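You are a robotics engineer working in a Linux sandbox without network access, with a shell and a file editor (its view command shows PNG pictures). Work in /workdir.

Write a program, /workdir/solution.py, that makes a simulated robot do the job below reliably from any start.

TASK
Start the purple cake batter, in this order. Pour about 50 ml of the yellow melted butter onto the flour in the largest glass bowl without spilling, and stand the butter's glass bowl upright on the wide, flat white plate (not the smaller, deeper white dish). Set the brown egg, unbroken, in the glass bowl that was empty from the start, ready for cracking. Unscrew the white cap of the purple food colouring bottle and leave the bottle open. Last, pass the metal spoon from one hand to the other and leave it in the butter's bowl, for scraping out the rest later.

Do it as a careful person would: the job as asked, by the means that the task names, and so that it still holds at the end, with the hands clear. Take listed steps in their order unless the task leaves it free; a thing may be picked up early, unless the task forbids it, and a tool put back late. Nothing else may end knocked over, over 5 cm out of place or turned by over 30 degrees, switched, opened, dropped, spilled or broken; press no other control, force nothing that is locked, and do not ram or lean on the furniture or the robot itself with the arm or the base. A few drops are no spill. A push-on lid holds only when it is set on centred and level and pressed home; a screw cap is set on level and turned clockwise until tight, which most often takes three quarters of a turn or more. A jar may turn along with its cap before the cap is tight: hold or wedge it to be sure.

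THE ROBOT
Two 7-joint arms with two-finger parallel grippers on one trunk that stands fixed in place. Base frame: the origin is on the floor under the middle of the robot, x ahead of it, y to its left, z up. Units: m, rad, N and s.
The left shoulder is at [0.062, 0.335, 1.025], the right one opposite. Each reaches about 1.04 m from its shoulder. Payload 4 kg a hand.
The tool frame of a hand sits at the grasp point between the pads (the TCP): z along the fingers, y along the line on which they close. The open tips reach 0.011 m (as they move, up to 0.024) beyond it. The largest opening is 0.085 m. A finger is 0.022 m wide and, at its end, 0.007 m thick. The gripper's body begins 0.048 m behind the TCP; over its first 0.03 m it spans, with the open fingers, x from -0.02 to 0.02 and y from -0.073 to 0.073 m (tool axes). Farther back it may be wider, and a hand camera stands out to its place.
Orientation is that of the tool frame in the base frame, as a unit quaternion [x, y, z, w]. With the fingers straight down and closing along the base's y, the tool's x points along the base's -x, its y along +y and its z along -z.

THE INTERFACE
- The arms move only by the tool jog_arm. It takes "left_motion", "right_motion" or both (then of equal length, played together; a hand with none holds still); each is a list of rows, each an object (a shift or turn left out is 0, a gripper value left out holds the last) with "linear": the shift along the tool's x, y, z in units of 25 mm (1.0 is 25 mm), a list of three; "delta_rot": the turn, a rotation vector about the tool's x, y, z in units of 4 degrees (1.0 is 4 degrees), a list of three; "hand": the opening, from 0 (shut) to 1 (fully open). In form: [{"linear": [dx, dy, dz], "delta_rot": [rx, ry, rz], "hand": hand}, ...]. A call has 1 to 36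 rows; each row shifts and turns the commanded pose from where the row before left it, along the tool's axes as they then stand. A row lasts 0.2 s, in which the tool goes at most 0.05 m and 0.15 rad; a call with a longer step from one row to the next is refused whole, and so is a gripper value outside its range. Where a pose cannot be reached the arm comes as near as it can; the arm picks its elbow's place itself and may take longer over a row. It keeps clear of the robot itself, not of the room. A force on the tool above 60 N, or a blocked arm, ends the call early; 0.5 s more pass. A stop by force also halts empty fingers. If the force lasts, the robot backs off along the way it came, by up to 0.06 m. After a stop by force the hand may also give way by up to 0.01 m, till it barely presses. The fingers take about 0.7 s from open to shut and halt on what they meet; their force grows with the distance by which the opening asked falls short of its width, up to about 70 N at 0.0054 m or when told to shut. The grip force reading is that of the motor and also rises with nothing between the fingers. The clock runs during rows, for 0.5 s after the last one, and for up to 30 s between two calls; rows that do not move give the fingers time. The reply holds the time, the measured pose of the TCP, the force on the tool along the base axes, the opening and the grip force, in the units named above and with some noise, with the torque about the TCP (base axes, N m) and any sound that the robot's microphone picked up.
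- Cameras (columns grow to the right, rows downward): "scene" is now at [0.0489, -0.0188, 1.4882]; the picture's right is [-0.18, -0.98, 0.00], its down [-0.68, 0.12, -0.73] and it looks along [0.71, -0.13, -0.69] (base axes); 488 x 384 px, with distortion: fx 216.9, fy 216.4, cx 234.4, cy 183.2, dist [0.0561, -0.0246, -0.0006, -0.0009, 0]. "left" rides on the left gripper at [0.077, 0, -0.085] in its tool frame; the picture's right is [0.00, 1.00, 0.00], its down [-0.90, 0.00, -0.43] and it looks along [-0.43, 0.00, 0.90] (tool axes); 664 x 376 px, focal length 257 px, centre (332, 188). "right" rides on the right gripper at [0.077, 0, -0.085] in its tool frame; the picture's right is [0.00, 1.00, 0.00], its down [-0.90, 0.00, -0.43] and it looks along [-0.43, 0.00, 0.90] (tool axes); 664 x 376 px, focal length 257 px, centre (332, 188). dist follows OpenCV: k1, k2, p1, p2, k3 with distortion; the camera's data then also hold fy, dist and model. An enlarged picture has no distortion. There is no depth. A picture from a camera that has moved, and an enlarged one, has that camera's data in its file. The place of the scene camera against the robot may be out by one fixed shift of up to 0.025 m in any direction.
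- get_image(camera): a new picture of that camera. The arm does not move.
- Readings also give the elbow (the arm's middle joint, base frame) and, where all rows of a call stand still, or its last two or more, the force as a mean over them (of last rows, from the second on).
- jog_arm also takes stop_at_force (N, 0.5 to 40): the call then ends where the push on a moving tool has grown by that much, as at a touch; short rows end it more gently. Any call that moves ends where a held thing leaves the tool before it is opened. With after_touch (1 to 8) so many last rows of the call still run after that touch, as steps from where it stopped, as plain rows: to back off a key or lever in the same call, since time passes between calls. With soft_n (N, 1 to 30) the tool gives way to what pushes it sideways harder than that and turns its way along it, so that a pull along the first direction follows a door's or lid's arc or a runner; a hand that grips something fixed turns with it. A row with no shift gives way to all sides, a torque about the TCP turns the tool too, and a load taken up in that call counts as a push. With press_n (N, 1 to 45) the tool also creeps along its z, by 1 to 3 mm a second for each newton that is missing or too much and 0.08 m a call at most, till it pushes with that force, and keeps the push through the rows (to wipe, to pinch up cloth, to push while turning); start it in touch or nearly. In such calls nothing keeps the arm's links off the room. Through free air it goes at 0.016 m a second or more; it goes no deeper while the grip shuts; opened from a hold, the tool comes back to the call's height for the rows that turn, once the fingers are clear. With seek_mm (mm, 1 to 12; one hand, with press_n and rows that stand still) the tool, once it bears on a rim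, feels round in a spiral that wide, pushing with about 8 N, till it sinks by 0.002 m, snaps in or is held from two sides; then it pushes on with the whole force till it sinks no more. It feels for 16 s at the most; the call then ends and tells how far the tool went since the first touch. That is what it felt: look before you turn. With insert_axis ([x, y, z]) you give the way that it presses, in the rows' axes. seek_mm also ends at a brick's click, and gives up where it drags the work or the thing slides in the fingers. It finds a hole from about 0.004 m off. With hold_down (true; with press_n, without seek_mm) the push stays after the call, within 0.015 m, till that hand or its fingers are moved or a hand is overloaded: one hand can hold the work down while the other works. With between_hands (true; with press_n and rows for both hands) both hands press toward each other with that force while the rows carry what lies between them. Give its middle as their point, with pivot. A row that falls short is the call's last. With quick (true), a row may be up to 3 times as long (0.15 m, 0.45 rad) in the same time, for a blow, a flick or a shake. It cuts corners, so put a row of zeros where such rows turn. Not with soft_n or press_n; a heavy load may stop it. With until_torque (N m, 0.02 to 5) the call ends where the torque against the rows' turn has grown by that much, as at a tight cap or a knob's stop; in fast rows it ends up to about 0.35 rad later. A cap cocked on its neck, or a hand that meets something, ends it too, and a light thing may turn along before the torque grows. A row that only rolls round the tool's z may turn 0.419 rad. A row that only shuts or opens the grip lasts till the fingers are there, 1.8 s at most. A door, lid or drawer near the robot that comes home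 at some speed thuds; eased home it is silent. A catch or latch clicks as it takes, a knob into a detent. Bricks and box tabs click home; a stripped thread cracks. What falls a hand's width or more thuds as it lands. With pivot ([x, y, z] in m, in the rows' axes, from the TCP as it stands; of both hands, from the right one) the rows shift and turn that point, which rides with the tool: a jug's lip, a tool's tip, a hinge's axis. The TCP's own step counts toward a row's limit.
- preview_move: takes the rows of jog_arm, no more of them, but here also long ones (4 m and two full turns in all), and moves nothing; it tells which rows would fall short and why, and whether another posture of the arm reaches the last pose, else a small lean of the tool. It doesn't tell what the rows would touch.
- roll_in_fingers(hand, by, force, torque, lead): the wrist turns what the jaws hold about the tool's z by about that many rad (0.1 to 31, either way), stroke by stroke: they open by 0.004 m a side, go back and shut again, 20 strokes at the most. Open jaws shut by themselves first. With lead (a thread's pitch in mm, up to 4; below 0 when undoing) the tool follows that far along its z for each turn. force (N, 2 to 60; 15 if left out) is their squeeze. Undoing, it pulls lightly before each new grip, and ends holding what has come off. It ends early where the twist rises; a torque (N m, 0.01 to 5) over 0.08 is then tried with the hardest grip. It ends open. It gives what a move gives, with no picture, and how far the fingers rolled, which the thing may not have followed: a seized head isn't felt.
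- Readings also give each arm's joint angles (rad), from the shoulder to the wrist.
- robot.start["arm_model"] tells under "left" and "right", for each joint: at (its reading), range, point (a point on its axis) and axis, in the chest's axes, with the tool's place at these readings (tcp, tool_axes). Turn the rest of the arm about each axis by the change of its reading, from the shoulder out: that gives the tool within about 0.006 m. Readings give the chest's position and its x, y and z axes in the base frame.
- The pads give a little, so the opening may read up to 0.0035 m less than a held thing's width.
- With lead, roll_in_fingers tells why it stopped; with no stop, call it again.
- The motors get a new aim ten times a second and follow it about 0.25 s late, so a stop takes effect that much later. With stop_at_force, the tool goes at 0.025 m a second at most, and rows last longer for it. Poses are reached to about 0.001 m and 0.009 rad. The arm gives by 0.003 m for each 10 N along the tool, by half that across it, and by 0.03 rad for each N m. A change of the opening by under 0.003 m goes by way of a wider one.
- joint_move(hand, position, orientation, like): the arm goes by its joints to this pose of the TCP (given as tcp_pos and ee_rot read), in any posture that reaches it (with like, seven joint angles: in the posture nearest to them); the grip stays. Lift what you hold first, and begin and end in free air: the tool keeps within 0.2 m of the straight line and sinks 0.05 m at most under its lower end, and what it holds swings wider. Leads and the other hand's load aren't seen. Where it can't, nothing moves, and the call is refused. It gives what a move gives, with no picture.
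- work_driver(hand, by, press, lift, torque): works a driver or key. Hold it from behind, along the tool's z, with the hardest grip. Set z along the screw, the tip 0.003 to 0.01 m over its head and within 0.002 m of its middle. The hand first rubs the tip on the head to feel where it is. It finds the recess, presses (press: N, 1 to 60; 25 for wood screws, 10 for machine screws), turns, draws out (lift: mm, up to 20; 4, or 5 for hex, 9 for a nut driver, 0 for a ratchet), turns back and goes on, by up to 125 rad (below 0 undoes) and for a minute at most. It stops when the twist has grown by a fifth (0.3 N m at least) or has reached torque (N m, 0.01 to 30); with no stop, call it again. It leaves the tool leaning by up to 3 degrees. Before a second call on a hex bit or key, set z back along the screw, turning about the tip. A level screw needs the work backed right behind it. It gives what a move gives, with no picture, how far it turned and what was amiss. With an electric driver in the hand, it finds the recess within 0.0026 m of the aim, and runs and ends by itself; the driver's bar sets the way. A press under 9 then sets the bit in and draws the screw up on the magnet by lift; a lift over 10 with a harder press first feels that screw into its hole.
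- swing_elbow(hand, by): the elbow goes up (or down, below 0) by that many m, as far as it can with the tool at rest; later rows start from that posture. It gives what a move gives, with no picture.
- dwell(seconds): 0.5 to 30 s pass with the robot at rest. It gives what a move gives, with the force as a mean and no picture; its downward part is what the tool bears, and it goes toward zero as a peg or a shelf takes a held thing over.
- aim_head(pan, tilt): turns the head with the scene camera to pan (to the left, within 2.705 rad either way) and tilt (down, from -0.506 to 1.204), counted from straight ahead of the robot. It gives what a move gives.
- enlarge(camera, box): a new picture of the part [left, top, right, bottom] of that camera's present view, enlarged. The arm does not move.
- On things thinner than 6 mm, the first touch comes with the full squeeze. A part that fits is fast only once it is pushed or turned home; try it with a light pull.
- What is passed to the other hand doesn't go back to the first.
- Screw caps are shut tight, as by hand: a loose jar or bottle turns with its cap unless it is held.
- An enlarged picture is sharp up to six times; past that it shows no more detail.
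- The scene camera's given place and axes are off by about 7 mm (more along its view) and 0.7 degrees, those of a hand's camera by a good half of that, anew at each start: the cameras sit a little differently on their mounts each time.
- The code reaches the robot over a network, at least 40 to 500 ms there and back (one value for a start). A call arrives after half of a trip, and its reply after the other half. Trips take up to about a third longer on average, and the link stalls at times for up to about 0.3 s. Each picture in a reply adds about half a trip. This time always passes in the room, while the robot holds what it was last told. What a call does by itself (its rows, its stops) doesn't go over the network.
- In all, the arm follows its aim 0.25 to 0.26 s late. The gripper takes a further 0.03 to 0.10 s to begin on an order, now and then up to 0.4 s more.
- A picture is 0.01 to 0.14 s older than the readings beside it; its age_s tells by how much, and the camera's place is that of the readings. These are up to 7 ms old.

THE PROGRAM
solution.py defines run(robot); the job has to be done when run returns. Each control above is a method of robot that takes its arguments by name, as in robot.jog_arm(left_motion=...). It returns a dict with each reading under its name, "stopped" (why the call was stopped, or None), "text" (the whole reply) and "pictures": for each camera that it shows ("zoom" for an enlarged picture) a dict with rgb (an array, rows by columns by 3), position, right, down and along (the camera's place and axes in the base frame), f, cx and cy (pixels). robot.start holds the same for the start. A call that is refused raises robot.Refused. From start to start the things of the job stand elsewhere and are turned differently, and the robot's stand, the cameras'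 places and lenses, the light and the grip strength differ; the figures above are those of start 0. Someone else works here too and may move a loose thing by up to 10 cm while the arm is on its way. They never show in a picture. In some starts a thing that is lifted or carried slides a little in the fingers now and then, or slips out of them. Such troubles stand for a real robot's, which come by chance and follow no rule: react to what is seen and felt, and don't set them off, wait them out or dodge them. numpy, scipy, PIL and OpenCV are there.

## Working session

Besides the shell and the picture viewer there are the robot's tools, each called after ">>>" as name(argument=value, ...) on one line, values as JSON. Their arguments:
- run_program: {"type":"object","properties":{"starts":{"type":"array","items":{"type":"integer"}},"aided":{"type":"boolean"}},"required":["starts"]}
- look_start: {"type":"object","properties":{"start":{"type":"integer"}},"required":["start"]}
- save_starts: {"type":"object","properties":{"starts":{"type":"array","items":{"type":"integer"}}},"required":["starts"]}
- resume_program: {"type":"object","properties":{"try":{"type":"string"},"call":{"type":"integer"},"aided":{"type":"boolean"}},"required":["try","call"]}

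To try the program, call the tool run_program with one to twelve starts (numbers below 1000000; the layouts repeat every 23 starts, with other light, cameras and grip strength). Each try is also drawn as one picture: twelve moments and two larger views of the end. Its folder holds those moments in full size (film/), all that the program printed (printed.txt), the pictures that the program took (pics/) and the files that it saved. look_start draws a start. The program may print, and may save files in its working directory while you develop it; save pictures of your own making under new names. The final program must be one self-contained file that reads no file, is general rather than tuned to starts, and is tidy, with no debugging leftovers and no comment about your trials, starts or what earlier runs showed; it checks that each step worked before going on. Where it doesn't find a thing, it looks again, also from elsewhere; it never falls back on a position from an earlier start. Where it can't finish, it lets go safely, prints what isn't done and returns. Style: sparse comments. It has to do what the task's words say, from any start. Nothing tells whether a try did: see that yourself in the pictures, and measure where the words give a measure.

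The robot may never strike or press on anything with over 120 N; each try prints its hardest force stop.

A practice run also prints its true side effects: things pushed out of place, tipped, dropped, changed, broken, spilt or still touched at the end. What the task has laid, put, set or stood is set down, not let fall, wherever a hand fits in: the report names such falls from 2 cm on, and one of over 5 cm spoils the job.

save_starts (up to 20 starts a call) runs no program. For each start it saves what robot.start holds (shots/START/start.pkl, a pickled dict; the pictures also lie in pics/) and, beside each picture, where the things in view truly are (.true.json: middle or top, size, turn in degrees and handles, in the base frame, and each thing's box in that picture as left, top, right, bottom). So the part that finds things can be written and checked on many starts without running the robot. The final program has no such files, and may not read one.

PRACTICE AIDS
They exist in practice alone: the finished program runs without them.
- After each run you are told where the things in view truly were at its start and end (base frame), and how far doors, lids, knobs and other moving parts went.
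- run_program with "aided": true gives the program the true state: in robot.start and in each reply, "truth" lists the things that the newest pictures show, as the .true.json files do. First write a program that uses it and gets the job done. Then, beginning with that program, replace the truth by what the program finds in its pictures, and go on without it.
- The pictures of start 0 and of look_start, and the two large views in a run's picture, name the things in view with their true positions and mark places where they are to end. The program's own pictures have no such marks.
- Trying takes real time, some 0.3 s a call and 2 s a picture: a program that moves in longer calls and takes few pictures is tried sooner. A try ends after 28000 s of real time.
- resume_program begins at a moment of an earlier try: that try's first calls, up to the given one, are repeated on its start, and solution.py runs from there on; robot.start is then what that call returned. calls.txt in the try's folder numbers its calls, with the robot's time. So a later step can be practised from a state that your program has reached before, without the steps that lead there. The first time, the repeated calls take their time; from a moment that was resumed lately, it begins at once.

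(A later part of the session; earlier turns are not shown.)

View /workdir/dev/m.png

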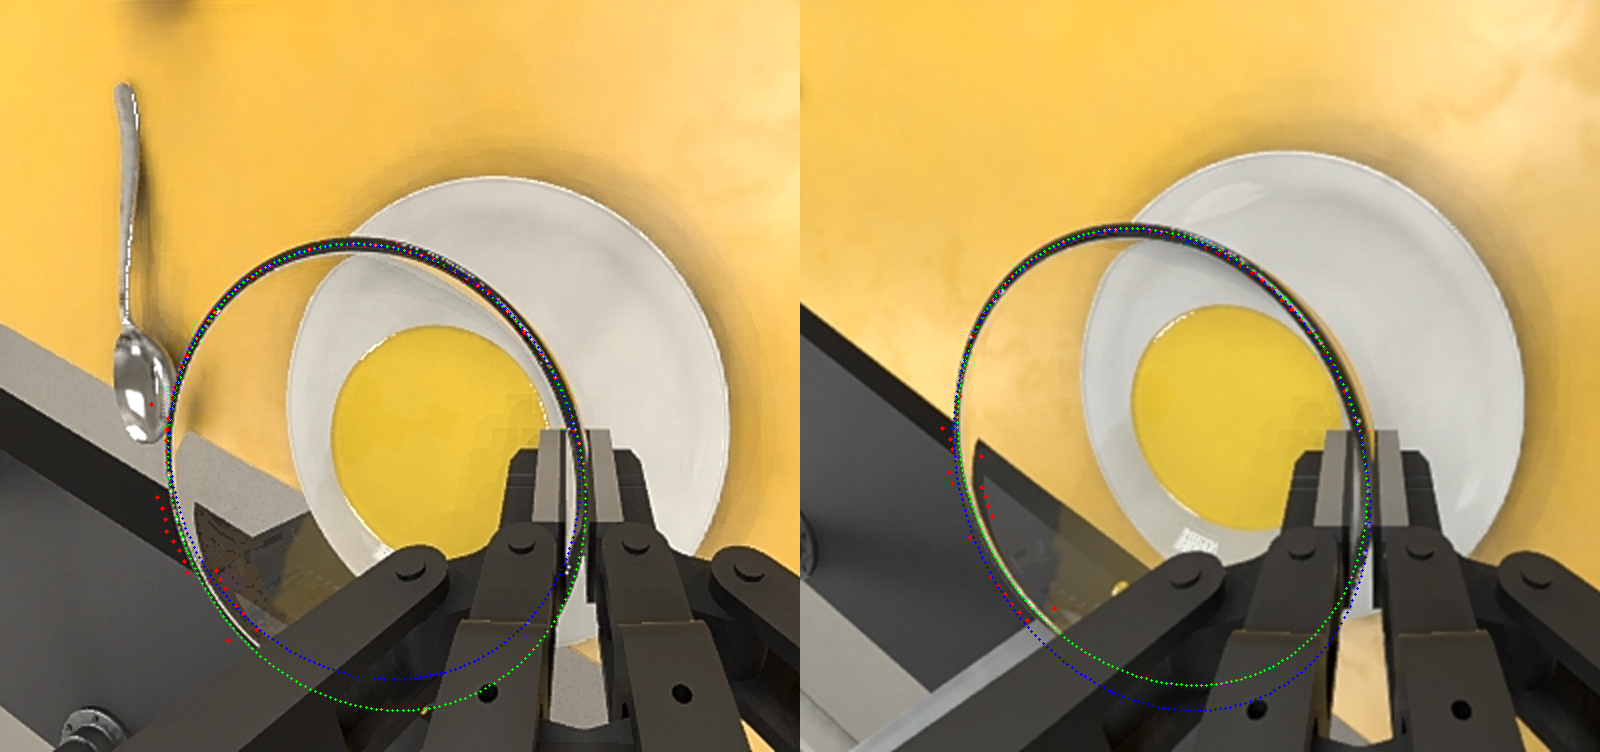

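```bash
cd /workdir/dev; wc -l src/*.py; cat build.py; ls /workdir/runs | tail -30
```

```text
  224 src/a_geom.py
   98 src/b_rig.py
  249 src/c_view.py
  317 src/d_things.py
  247 src/e_bench.py
  589 src/f_job.py
 1724 total
import sys,glob
parts=sorted(glob.glob('/workdir/dev/src/*.py'))
exp=sys.argv[1] if len(sys.argv)>1 else None
full=''.join(open(p).read() for p in parts)
open('/workdir/dev/sol.py','w').write(full)
if exp: s=full+'\n\n'+open('/workdir/dev/dbg.py').read()+'\n\n'+open(exp).read()
else: s=''.join(l for l in full.splitlines(True) if not l.rstrip().endswith('# DEBUG'))
open('/workdir/solution.py','w').write(s)
compile(s,'solution.py','exec')
print('built',len(s.splitlines()),'lines')
008_start8
009_start0
009_start1
009_start2
009_start3
010_start1
010_start10
010_start11
010_start2
010_start23
010_start26
010_start4
010_start5
010_start6
010_start7
010_start8
010_start9
011_start4
012_start115010
012_start1153
012_start230011
012_start23008
012_start2304
012_start460
012_start46009
012_start4605
012_start6906
012_start691
012_start9207
012_start922
```

```bash
cd /workdir/dev; cat src/f_job.py
```

```text
# ---------------------------------------------------------------- handling

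def difference(a, b):
    return np.dot(a.gap(b), (1, 0.3))


def nearest(poses, pose):
    return min(poses, key=lambda other: difference(other, pose))


class Hands:
    """Finding, taking and setting down."""

    def __init__(self, robot):
        self.rig = Rig(robot)
        self.bench = Bench(self.rig)
        self.planner = Planner(self.rig, self.bench)

    def nearer(self, name):
        return "left" if self.bench.pose(name).p[1] > 0 else "right"

    def aim(self, hand, point, distance, roll=0.0):
        """Points the hand's camera at a point from above."""
        away = self.rig.away(hand, point)
        leans = [(abs(lean - 0.4), downward(away, lean) @ turn(roll * Z)) for lean in (0.1, 0.4, 0.6, 0.8)]
        self.planner.go(hand, [(cost, [Pose(point, R).backed(distance)]) for cost, R in leans])

    def find(self, name, *cameras):
        """Looks for a thing where it was, then with the arms out of the way, then from elsewhere."""
        bench = self.bench
        if bench.locate(name, *cameras):
            return
        if name not in bench.held:
            for hand in HANDS:
                self.planner.park(hand)
            if bench.locate(name, "scene") or bench.note(name, bench.scan()):
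                return
            if any(self.search(hand, name) for hand in HANDS if not bench.load(hand)):
                return
        raise Trouble(f"the {name} is not to be seen")

    def search(self, hand, name):
        """Looks over the hand's half of the table with its camera."""
        bench = self.bench
        for x, y in ((0.45, 0.1), (0.7, 0.1), (0.7, 0.4), (0.45, 0.45)):
            self.aim(hand, np.array([x, y * SIDE[hand], bench.table]), 0.28)
            found = bench.note(name, [bench.view(hand)])
            if found:
                break
        self.planner.park(hand)
        return found

    def survey(self):
        """Measures the cameras' offsets on the bowls' rims, then finds all things."""
        rig, bench = self.rig, self.bench

        def rims(views, slack, near=None):
            found = [(view, name, find_rim(view, name, bench.table, near and near[name], slack))
                     for view in views for name in near or RIMS]
            return [(view, name, *rim) for view, name, rim in found if rim]

        def places(sightings):
            return {name: centre for _, name, centre, _ in sorted(sightings, key=lambda s: len(s[3]))}

        for hand in HANDS:
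            self.planner.park(hand)
        rig.call("aim_head", pan=0, tilt=0.85)
        before = places(rims(bench.scan(), 0.04))
        for _ in range(3):
            if not before:
                raise Trouble("no bowl is to be seen")
            sightings = []
            for hand in HANDS:
                target = max(before.values(), key=lambda p: SIDE[hand] * p[1])
                for distance, roll in ((0.3, 0), (0.15, 1.3), (0.19, -1.3)):
                    self.aim(hand, at_height(target, bench.table + 0.06), distance, roll)
                    sightings += rims([bench.view(hand)], 0.016, before)
                self.planner.park(hand)
            views = bench.scan()
            sightings += rims(views, 0.04)
            after = places(s for s in sightings if s[0].name == "scene")
            still = {name for name in after if name in before and norm((after[name] - before[name])[:2]) < 0.012}
            before = after
            if len(still) == len(after):
                break
        bench.table, bench.mounts = calibrate([s for s in sightings if s[1] in still and norm((s[2] - after[s[1]])[:2]) < 0.08])
        views = [View(view.picture, bench.mounts.get("scene"), view.name, view.spheres) for view in views]
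        for name in ("plate", *RIMS, "egg", "bottle", "spoon"):
            if not bench.note(name, views):
                self.find(name)
        bench.map_table(views)

    def take(self, hand, name, grasps, width, shut=0.0, camera=None, hover=0.12):
        """Closes the hand on a thing, following it when it is moved; grasps(pose) gives (preference, tool pose)."""
        rig, bench = self.rig, self.bench
        camera = camera or hand
        rig.grip(hand, width)
        for attempt in range(5):
            self.find(name, *((camera, "scene") if attempt else ("scene", camera)))
            options = [(cost, [grasp.backed(hover), grasp]) for cost, grasp in grasps(bench.pose(name))]
            start, grasp = self.planner.go(hand, options, [name])
            for here, there in ((hover, 0.06), (0.06, 0), (0, None)):
                seen = bench.locate(name, camera)
                planned, grasp = grasp, nearest([g for _, g in grasps(bench.pose(name))], grasp)
                shift, twist = planned.gap(grasp)
                print("TAKE", name, here, seen, round(shift, 4), round(twist, 3))  # DEBUG
                if there is None:
                    if shift < 0.007 and twist < 0.15:
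                        rig.grip(hand, shut)
                        return
                elif shift > 0.025 or twist > 0.3 or not (seen or bench.locate(name, "scene")):
                    break
                elif there:
                    rig.move(hand, grasp.backed(here), grasp.backed(there), speed=0.1)
                else:
                    if shift > 0.002:
                        rig.move(hand, grasp.backed(here), speed=0.05)
                    if rig.feel(hand, grasp, 4, speed=0.025):
                        break
            rig.move(hand, rig.pose(hand).backed(max(0, (rig.pose(hand).p - start.p) @ start.R[:, 2])), speed=0.1)
        raise Trouble(f"the {name} could not be taken")

    def lift(self, hand, name, height):
        rig = self.rig
        if not rig.gripping(hand):
            raise Trouble(f"the fingers missed the {name}")
        self.bench.pick_up(hand, name)
        rig.move(hand, rig.pose(hand).shifted(height * Z), speed=0.08, ease=2)

    def check_load(self, hand):
        """Makes sure that the hand still holds its thing, and sees how, where that matters."""
        name = self.bench.load(hand)
        if not self.rig.gripping(hand):
            raise Trouble(f"the {name} slipped out")
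        self.bench.locate(name, *{"butter": (hand, hand), "spoon": ("scene", hand)}.get(name, ()))

    def bring_over(self, hand, target, options, cameras):
        """Carries the load to the best of options(), following the target when it is moved; returns that option."""
        bench = self.bench
        bench.locate(target, "scene")
        for attempt in range(4):
            before = bench.pose(target)
            chosen = self.planner.go(hand, options(), [target, "plate"])
            self.check_load(hand)
            seen = bench.locate(target, *cameras)
            if (seen or attempt > 1) and before.gap(bench.pose(target))[0] < 0.025:
                return chosen
            if not seen:
                self.find(target)
        raise Trouble(f"the {target} does not stay in its place")

    def set_down(self, hand, target, places, rise, width):
        """Lowers the held thing by touch and lets go; places() gives (preference, its pose) on or in the target."""
        rig, bench = self.rig, self.bench
        name = bench.load(hand)

        def options():
            tools = [(cost, place @ bench.held[name][1].inverse()) for cost, place in places()]
            return [(cost, [tool.shifted(rise * Z), tool.shifted(0.012 * Z)]) for cost, tool in tools]

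        for _ in range(3):
            if target:
                self.bring_over(hand, target, options, (hand, "scene"))
            else:
                self.planner.go(hand, options())
                self.check_load(hand)
            above = nearest([poses[0] for _, poses in options()], rig.pose(hand))
            shift, twist = above.gap(rig.pose(hand))
            print("PUT", name, shift, twist)  # DEBUG
            if shift > 0.03:
                continue
            if shift > 0.002 or twist > 0.02:
                rig.move(hand, above, speed=0.06, spin=0.3)
            down = above.shifted(-rise * Z)
            touched = (rig.feel(hand, down.shifted(0.012 * Z), 2, speed=0.025)
                       or rig.feel(hand, down.shifted(-0.03 * Z), 2, speed=0.009))
            print("TOUCH", touched, rig.pose(hand).p[2] - down.p[2], rig.state["stopped"])  # DEBUG
            if not rig.gripping(hand):
                raise Trouble(f"the {name} slipped out")
            if touched and rig.pose(hand).p[2] < down.p[2] + 0.025:
                self.let_go(hand, width)
                return
            rig.move(hand, above, speed=0.06)
        raise Trouble(f"the {name} could not be set down")

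    def let_go(self, hand, width, back=0.08):
        rig, name = self.rig, self.bench.load(hand)
        if name:
            self.bench.put_down(name)
        rig.grip(hand, width)
        rig.glide(hand, rig.pose(hand).backed(back), speed=0.08)

    def free_spots(self, name, near, room):
        """Upright poses on bare table round a point, the nearest preferred."""
        bench = self.bench
        others = np.vstack([bench.clutter, *bench.solids([name])])
        spots = []
        for distance in (0, 0.07, 0.1, 0.14, 0.19):
            for point in circle(at_height(near, bench.table), distance, count=12 if distance else 1):
                free = clearance(np.array([[*point + 0.01 * Z, 0]]), others)
                if free > room and distance_outside(point[None, :2], bench.edge)[0] < -room:
                    spots.append((4 * distance + shortfall(free, room + 0.06) * 4, point))
        return sorted(spots, key=lambda s: s[0])[:8]


# ---------------------------------------------------------------- the job

POUR_ML = 50
HEAD_TILT = deg(3)
THREAD_PITCH = 0.003
UPRIGHT_REACH = 0.645
SPOON_SLOPE = deg(30)


class Job(Hands):

    def __init__(self, robot):
        super().__init__(robot)
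        self.butter_at_first = None
        self.bottle_home = self.taker = None

    # The butter

    def hold_bowl(self):
        """Pinches the rim on the hand's own side, with the pads flat on the wall."""
        rig, bench = self.rig, self.bench
        if "butter" in bench.held:
            return bench.held["butter"][0]
        hand = self.nearer("butter")
        radius, height = RIMS["butter"]
        far = norm((bench.pose("mixing").p - rig.chain[hand].shoulder)[:2])
        lean = float(np.interp(far, (0.75, 0.9), (deg(15), deg(38))))

        def grasps(bowl):
            for swing, side in itertools.product(np.arange(-1.2, 1.3, 0.3), (SIDE[hand], -SIDE[hand])):
                yaw = rig.away(hand, bowl.p) + swing
                R = turn(-side * deg(14) * heading(yaw)) @ downward(yaw, lean)
                rim = bowl.p + (height + 0.002) * Z + radius * heading(yaw + side * np.pi / 2)
                yield 0.5 * abs(swing) + (side != SIDE[hand]), Pose(rim, R)

        self.take(hand, "butter", grasps, 0.035)
        self.butter_at_first = self.butter_at_first or gauge_butter(bench.shown_by["butter"], bench.pose("butter"))
        print("FIRST", self.butter_at_first)  # DEBUG
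        if rig.gripping(hand):
            bench.locate("butter", hand)
        self.lift(hand, "butter", 0.05)
        return hand

    def bowl_facing(self, hand, point, yaw):
        """The level pose of the held bowl with its foot at this point and the hand's camera toward yaw."""
        bowl = self.bench.held["butter"][1]
        return upright(point, point[2], yaw - bearing(bowl.R.T @ X))

    def butter_left(self, hand):
        bench = self.bench
        for attempt in range(3):
            self.check_load(hand)
            bowl = bench.pose("butter")
            if attempt or angle_between(bowl.R[:, 2], Z) > deg(2.5):
                level = self.bowl_facing(hand, bowl.p + 0.015 * attempt * Z, bearing(self.rig.pose(hand).R[:, 0]) + 0.2 * attempt)
                self.rig.move(hand, level @ bench.held["butter"][1].inverse(), speed=0.06, spin=0.3)
                self.check_load(hand)
            self.rig.wait(1)
            bowl = bench.pose("butter")
            ml = gauge_butter(bench.view(hand, "butter", bowl.p + 0.015 * Z, 0.06), bowl)
            print("BUTTER", ml)  # DEBUG
            if ml is not None:
                return ml
        raise Trouble("the butter's level is not to be seen")

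    def tip(self, hand, tilt, safe):
        """Tilts the bowl toward the hand over the flour and back; up to the safe tilt nothing runs out."""
        rig, bench = self.rig, self.bench
        radius, height = RIMS["butter"]

        def tilted(yaw, short, angle):
            mixing = bench.pose("mixing").p
            under_lip = max(0.012, height * np.cos(angle) - 0.028 * np.sin(angle))
            lip = mixing + (RIMS["mixing"][1] + 0.02 + under_lip) * Z - short * heading(yaw)
            level = self.bowl_facing(hand, lip + radius * heading(yaw) - height * Z, yaw)
            return level.turned(-angle * heading(yaw + np.pi / 2), lip) @ bench.held["butter"][1].inverse()

        def options():
            away = rig.away(hand, bench.pose("mixing").p)
            for swing, short in itertools.product(np.arange(-0.9, 1, 0.3), (0, 0.015, 0.03)):
                cost = 0.4 * abs(swing + 0.2 * SIDE[hand]) + 25 * short
                yield cost, [tilted(away + swing, short, angle) for angle in np.linspace(safe, tilt, 6)]

        planned = self.bring_over(hand, "mixing", options, ("scene", hand))
        path = min((poses for _, poses in options()), key=lambda poses: difference(poses[-1], planned[-1]))
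        try:
            rig.move(hand, *path, speed=0.05, spin=0.17)
            rig.wait(4)
        finally:
            rig.glide(hand, *path[::-1], speed=0.08, spin=0.35)
        rig.wait(0.7)

    def pour_butter(self):
        bench = self.bench
        hand = self.hold_bowl()
        rest = bench.pose("butter").p
        left = self.butter_left(hand)
        self.butter_at_first = self.butter_at_first or left
        wanted = self.butter_at_first - POUR_ML
        tilt = tilt_that_leaves(wanted) + HEAD_TILT
        for _ in range(4):
            if left < wanted + 6:
                return
            self.tip(hand, tilt, tilt_that_leaves(left) - deg(17))
            yaw = bearing(self.rig.pose(hand).R[:, 0])
            levels = [(abs(swing) + 8 * rise, self.bowl_facing(hand, rest + rise * Z, yaw + swing))
                      for swing in (0, -0.4, 0.4) for rise in (0.02, 0.06)]
            self.planner.go(hand, [(cost, [bowl @ bench.held["butter"][1].inverse()]) for cost, bowl in levels])
            left = self.butter_left(hand)
            tilt += tilt_that_leaves(wanted) - tilt_that_leaves(left)
        if left > wanted + 8:
            raise Trouble("too little butter has run out")

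    def stand_bowl(self):
        rig, bench = self.rig, self.bench
        hand = self.hold_bowl()
        yaw = bearing(rig.pose(hand).R[:, 0])

        def places():
            return [(0.4 * abs(swing), self.bowl_facing(hand, bench.pose("plate").p + PLATE_FLOOR * Z, yaw + swing))
                    for swing in np.arange(-1.5, 1.6, 0.3)]

        self.set_down(hand, "plate", places, 0.045, 0.035)
        self.find("butter", hand, "scene")
        if not bench.stands_in(bench.pose("butter").p, "plate", 0.035):
            raise Trouble("the butter's bowl does not stand on the plate")
        self.planner.park(hand)

    # The egg

    def egg_in_bowl(self, *cameras):
        self.find("empty", *cameras)
        self.find("egg", *cameras)
        return self.bench.stands_in(self.bench.pose("egg").p, "empty", 0.055)

    def set_egg(self):
        rig, bench = self.rig, self.bench
        hand = self.nearer("empty")

        def grasps(egg):
            away, standing = rig.away(hand, egg.p), egg.R[2, 2] > 0.9
            yaws = away + np.arange(-1.8, 1.9, 0.45) if standing else bearing(egg.R[:, 2]) + np.array([0, np.pi])
            for yaw, lean in itertools.product(yaws, (0.15, 0.4, 0.6)):
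                R = turn(-lean * heading(away + np.pi / 2)) @ downward(yaw) if standing else downward(yaw, lean)
                yield 0.3 * abs(wrap(yaw - away)) + 3 * (lean - 0.15), Pose(egg.p, R).backed(0.0085)

        def places():
            egg = bench.pose("egg")
            rise = EGG_WIDTH / 2 + abs(egg.R[2, 2]) * (EGG_LENGTH - EGG_WIDTH - 0.004) / 2
            return [(0.3 * abs(swing), Pose(bench.pose("empty").p + (BOWL_FLOOR + rise) * Z, turn(swing * Z) @ egg.R))
                    for swing in np.arange(-2.0, 2.1, 0.4)]

        if "egg" not in bench.held:
            if self.planner.scatter and self.egg_in_bowl("scene", hand):
                return
            self.take(hand, "egg", grasps, 0.075, EGG_WIDTH - 0.004)
            self.lift(hand, "egg", 0.04)
        self.set_down(hand, "empty", places, RIMS["empty"][1] + 0.022, EGG_WIDTH + 0.012)
        rig.grip(hand, FULL_OPENING)
        if not self.egg_in_bowl(hand, "scene"):
            raise Trouble("the egg is not in its bowl")
        self.planner.park(hand)

    # The bottle

    def hold_bottle(self, hand):
        """Grips the standing bottle from the hand's own side."""
        rig, bench = self.rig, self.bench

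        def grasps(bottle):
            for swing in deg(np.arange(10, 121, 10)):
                for cost, lean, height in ((0, 78, 0.051), (0.6, 74, 0.047)):
                    R = downward(-SIDE[hand] * swing, deg(lean))
                    yield cost + 0.8 * abs(swing - deg(60)), Pose(bottle.p + height * Z, R).backed(0.01)

        self.take(hand, "bottle", grasps, 0.07, hover=0.1)
        if not rig.gripping(hand):
            raise Trouble("the fingers missed the bottle")
        tool = rig.pose(hand)
        bench.at["bottle"] = bench.at["bottle"].shifted(-(tool.inverse() @ bench.at["bottle"]).p[1] * tool.R[:, 1])

    def shift_bottle(self, hand, shifts):
        tool = self.rig.pose(hand)
        self.lift(hand, "bottle", 0.005)
        options = [(cost, [tool.shifted(shift + 0.005 * Z), tool.shifted(shift)]) for cost, shift in shifts]
        self.rig.move(hand, self.planner.go(hand, options)[1], speed=0.02)
        self.check_load(hand)
        self.bench.put_down("bottle")

    def unscrew(self, hand):
        """Turns the cap stroke by stroke till a light pull takes it off."""
        rig, bench = self.rig, self.bench
        cap = bench.pose("bottle").p + CAP_FOOT * Z
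        along = bearing(rig.pose(OTHER[hand]).R[:, 2])
        options = []
        for flip, swing, stroke in itertools.product((0, np.pi), (0, -0.2, 0.2), deg(np.array([100, 70]))):
            yaws = along + flip + swing + np.linspace(-stroke / 2, stroke / 2, 5)
            arc = [Pose(cap + 0.0245 * Z, downward(yaw)) for yaw in yaws]
            options.append((2 * abs(swing) - 2 * stroke, [arc[0].shifted(0.032 * Z), *arc, arc[-1].shifted(0.032 * Z)]))
        rig.grip(hand, 0.04)
        arc = self.planner.go(hand, options, ["bottle"])[1:-1]
        stroke = arc[0].gap(arc[-1])[1]
        if rig.feel(hand, arc[0], 4, speed=0.025):
            raise Trouble("the fingers met the cap")
        for count in range(10):
            turns = (count + np.linspace(0, 1, len(arc))) * stroke / (2 * np.pi)
            path = [pose.shifted(min(t, 1) * THREAD_PITCH * Z) for pose, t in zip(arc, turns)]
            if count:
                rig.move(hand, *[pose.raised_to(path[0].p[2]) for pose in arc[::-1]])
            rig.grip(hand, 0)
            if not rig.gripping(hand):
                raise Trouble("the fingers missed the cap")
            rig.move(hand, *path[1:], spin=0.55)
            if turns[-1] > 0.5 and not rig.feel(hand, path[-1].shifted(0.012 * Z), 5):
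                bench.capped = False
                bench.held["cap"] = (hand, arc[-1].inverse() @ upright(cap, cap[2]))
                rig.move(hand, arc[-1].shifted(0.032 * Z), speed=0.06)
                return
            rig.grip(hand, 0.038)
        raise Trouble("the cap does not come off")

    def lay_cap(self, hand):
        cap = self.bench.pose("cap")
        places = [(cost + 0.3 * abs(swing), Pose(spot, turn(swing * Z) @ cap.R))
                  for cost, spot in self.free_spots("cap", self.bottle_home, 0.05) for swing in (0, -0.9, 0.9, -1.7)]
        self.set_down(hand, None, lambda: places, 0.04, 0.045)

    def bottle_is_open(self):
        bench = self.bench
        self.find("bottle", "scene")
        neck = bench.pose("bottle").p + CAP_FOOT * Z
        bench.capped = not whiteness(bench.view("scene", point=neck, half=0.08), neck) < 0.4
        return not bench.capped

    def open_bottle(self):
        rig, bench = self.rig, self.bench
        if "cap" in bench.held:
            self.lay_cap(bench.held["cap"][0])
        for hand in HANDS:
            self.planner.park(hand)
        if self.bottle_home is None or not self.bottle_is_open():
            self.find("bottle", "scene")
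            turner = self.nearer("bottle")
            holder = OTHER[turner]
            self.hold_bottle(holder)
            bottle = bench.pose("bottle").p
            self.bottle_home = bottle if self.bottle_home is None else self.bottle_home
            beyond = norm((bottle - rig.chain[turner].shoulder)[:2]) - UPRIGHT_REACH
            if beyond > 0:
                away = rig.away(turner, bottle)
                self.shift_bottle(holder, [(abs(a), -(beyond + 0.015) / np.cos(a) * heading(away + a))
                                           for a in (0, -0.4, 0.4, -0.8, 0.8)])
            self.unscrew(turner)
            self.lay_cap(turner)
            self.planner.park(turner)
            way_back = self.bottle_home - bench.pose("bottle").p
            if 0.025 < norm(way_back) < 0.12:
                self.shift_bottle(holder, [(0, way_back)])
            self.let_go(holder, 0.07)
            self.planner.park(holder)
            if not self.bottle_is_open():
                raise Trouble("the cap is still on the bottle")

    # The spoon

    def hold_spoon(self, hand, along):
        rig = self.rig

        def grasps(spoon):
            for flip, lean in itertools.product((0, np.pi), (0, -0.25, 0.25)):
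                R = downward(bearing(spoon.R[:, 0]) + flip, lean)
                touch = spoon.apply(spoon_edge([along])[0] * [1, 0, 1])
                yield 0.2 * flip + 4 * abs(lean), Pose(touch, R).backed(0.027 + 0.011 * abs(lean) - touch[2] + spoon.p[2])

        self.take(hand, "spoon", grasps, 0.035)
        self.lift(hand, "spoon", 0.04)

    @staticmethod
    def end_grasps(spoon):
        """From behind the handle's end, with the pads on its flat faces."""
        return [(0, spoon @ Pose(np.array([-0.075, 0, 0.0035]), axes(X + 0.11 * Z, side * Y))) for side in (1, -1)]

    def pass_spoon(self):
        rig, bench = self.rig, self.bench
        taker = self.nearer("butter")
        giver = OTHER[taker]
        if "spoon" not in bench.held:
            self.hold_spoon(giver, 0.01)
        rig.grip(taker, 0.045)
        options = []
        for x, y, rise, yaw in itertools.product((0.44, 0.52), (0.0, 0.1), (0.08, 0.13, 0.18), deg(np.array([90, 65]))):
            spoon = Pose(np.array([x, SIDE[giver] * y, bench.table + rise]), turn(SIDE[giver] * yaw * Z) @ turn(deg(25) * Y))
            reach = min(self.planner.own_cost(taker, [g.backed(0.1), g], ["spoon", giver])[0] for _, g in self.end_grasps(spoon))
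            options.append((reach + 8 * rise + 2 * y + 0.5 * (np.pi / 2 - yaw), [spoon @ bench.held["spoon"][1].inverse()]))
        self.planner.go(giver, options)
        self.take(taker, "spoon", self.end_grasps, 0.045, camera="scene", hover=0.1)
        if not rig.gripping(taker):
            raise Trouble("the other hand missed the spoon")
        bench.pick_up(taker, "spoon")
        self.taker = taker
        self.let_go(giver, 0.035, back=0.06)
        self.planner.park(giver)

    def leave_spoon(self):
        rig, bench, hand = self.rig, self.bench, self.taker

        def places():
            bowl = bench.pose("butter").p
            for yaw in -SIDE[hand] * deg(np.arange(-60, 121, 15)):
                R = turn(yaw * Z) @ turn(SPOON_SLOPE * Y)
                yield 0.5 * abs(yaw + SIDE[hand] * deg(65)), Pose(bowl + 0.016 * heading(yaw) + 0.005 * Z - R @ [0.08, 0, 0.001], R)

        if "spoon" not in bench.held:
            self.hold_spoon(hand, -0.05)
        self.check_load(hand)
        self.set_down(hand, "butter", places, RIMS["butter"][1] + 0.02, 0.045)
        self.planner.park(hand)
        bowl, spoon = bench.pose("butter").p, bench.pose("spoon")
        view = bench.view("scene", point=spoon.p, half=0.14)
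        frame = Pose(bowl, axes(spoon.R[:, 0], spoon.R[:, 1]))
        rests = [spoon.turned(-a * spoon.R[:, 1], bowl) for a in (0, 0.06, 0.12)]
        if not any(match_spoon(view, rest, frame, (0.015, 0.021, 0.45)) for rest in rests):
            raise Trouble("the spoon is not in the butter's bowl")

    # The whole

    def recover(self):
        """Forgets what has slipped out, and draws empty hands back."""
        rig, bench = self.rig, self.bench
        for hand in HANDS:
            name = bench.load(hand)
            if name:
                try:
                    self.check_load(hand)
                    continue
                except Trouble:
                    bench.put_down(name)
                    bench.at[name] = upright(bench.at[name].p, bench.table)
            rig.grip(hand, min(rig.opening(hand) + 0.025, FULL_OPENING))
            if rig.pose(hand).p[2] < bench.table + 0.16:
                rig.glide(hand, rig.pose(hand).backed(0.07), speed=0.08)

    def give_up(self):
        """Sets down what the hands still hold and draws them clear."""
        bench = self.bench
        for hand in HANDS:
            name = bench.load(hand)
            try:
                if name:
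                    pose = self.bowl_facing(hand, bench.pose(name).p, bearing(self.rig.pose(hand).R[:, 0])) if name == "butter" else bench.pose(name)
                    solid = pose.place(SOLIDS[name])
                    depth = pose.p[2] - np.min(solid[:, 2] - solid[:, 3])
                    spots = self.free_spots(name, pose.p, 0.07)
                    self.set_down(hand, None, lambda: [(cost, Pose(spot + depth * Z, pose.R)) for cost, spot in spots], 0.06,
                                  self.rig.opening(hand) + 0.025)
                self.planner.park(hand)
            except Trouble as trouble:
                print(f"The {hand} hand could not be cleared: {trouble}")

    def do(self):
        steps = [("find the things", self.survey), ("pour the butter", self.pour_butter),
                 ("stand its bowl on the plate", self.stand_bowl), ("set the egg in the empty bowl", self.set_egg),
                 ("open the bottle", self.open_bottle), ("pass the spoon", self.pass_spoon),
                 ("leave the spoon in the butter's bowl", self.leave_spoon)]
        for done, (title, step) in enumerate(steps):
            for attempt in range(4):
                self.planner.scatter = 0.7 * attempt
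                try:
                    step()
                    break
                except Trouble as trouble:
                    print(f"Trying to {title}: {trouble}")
                    self.recover()
            else:
                self.give_up()
                print("Not done:", "; ".join(title for title, _ in steps[done:]))
                return
        print("All done.")


def run(robot):
    Job(robot).do()
```

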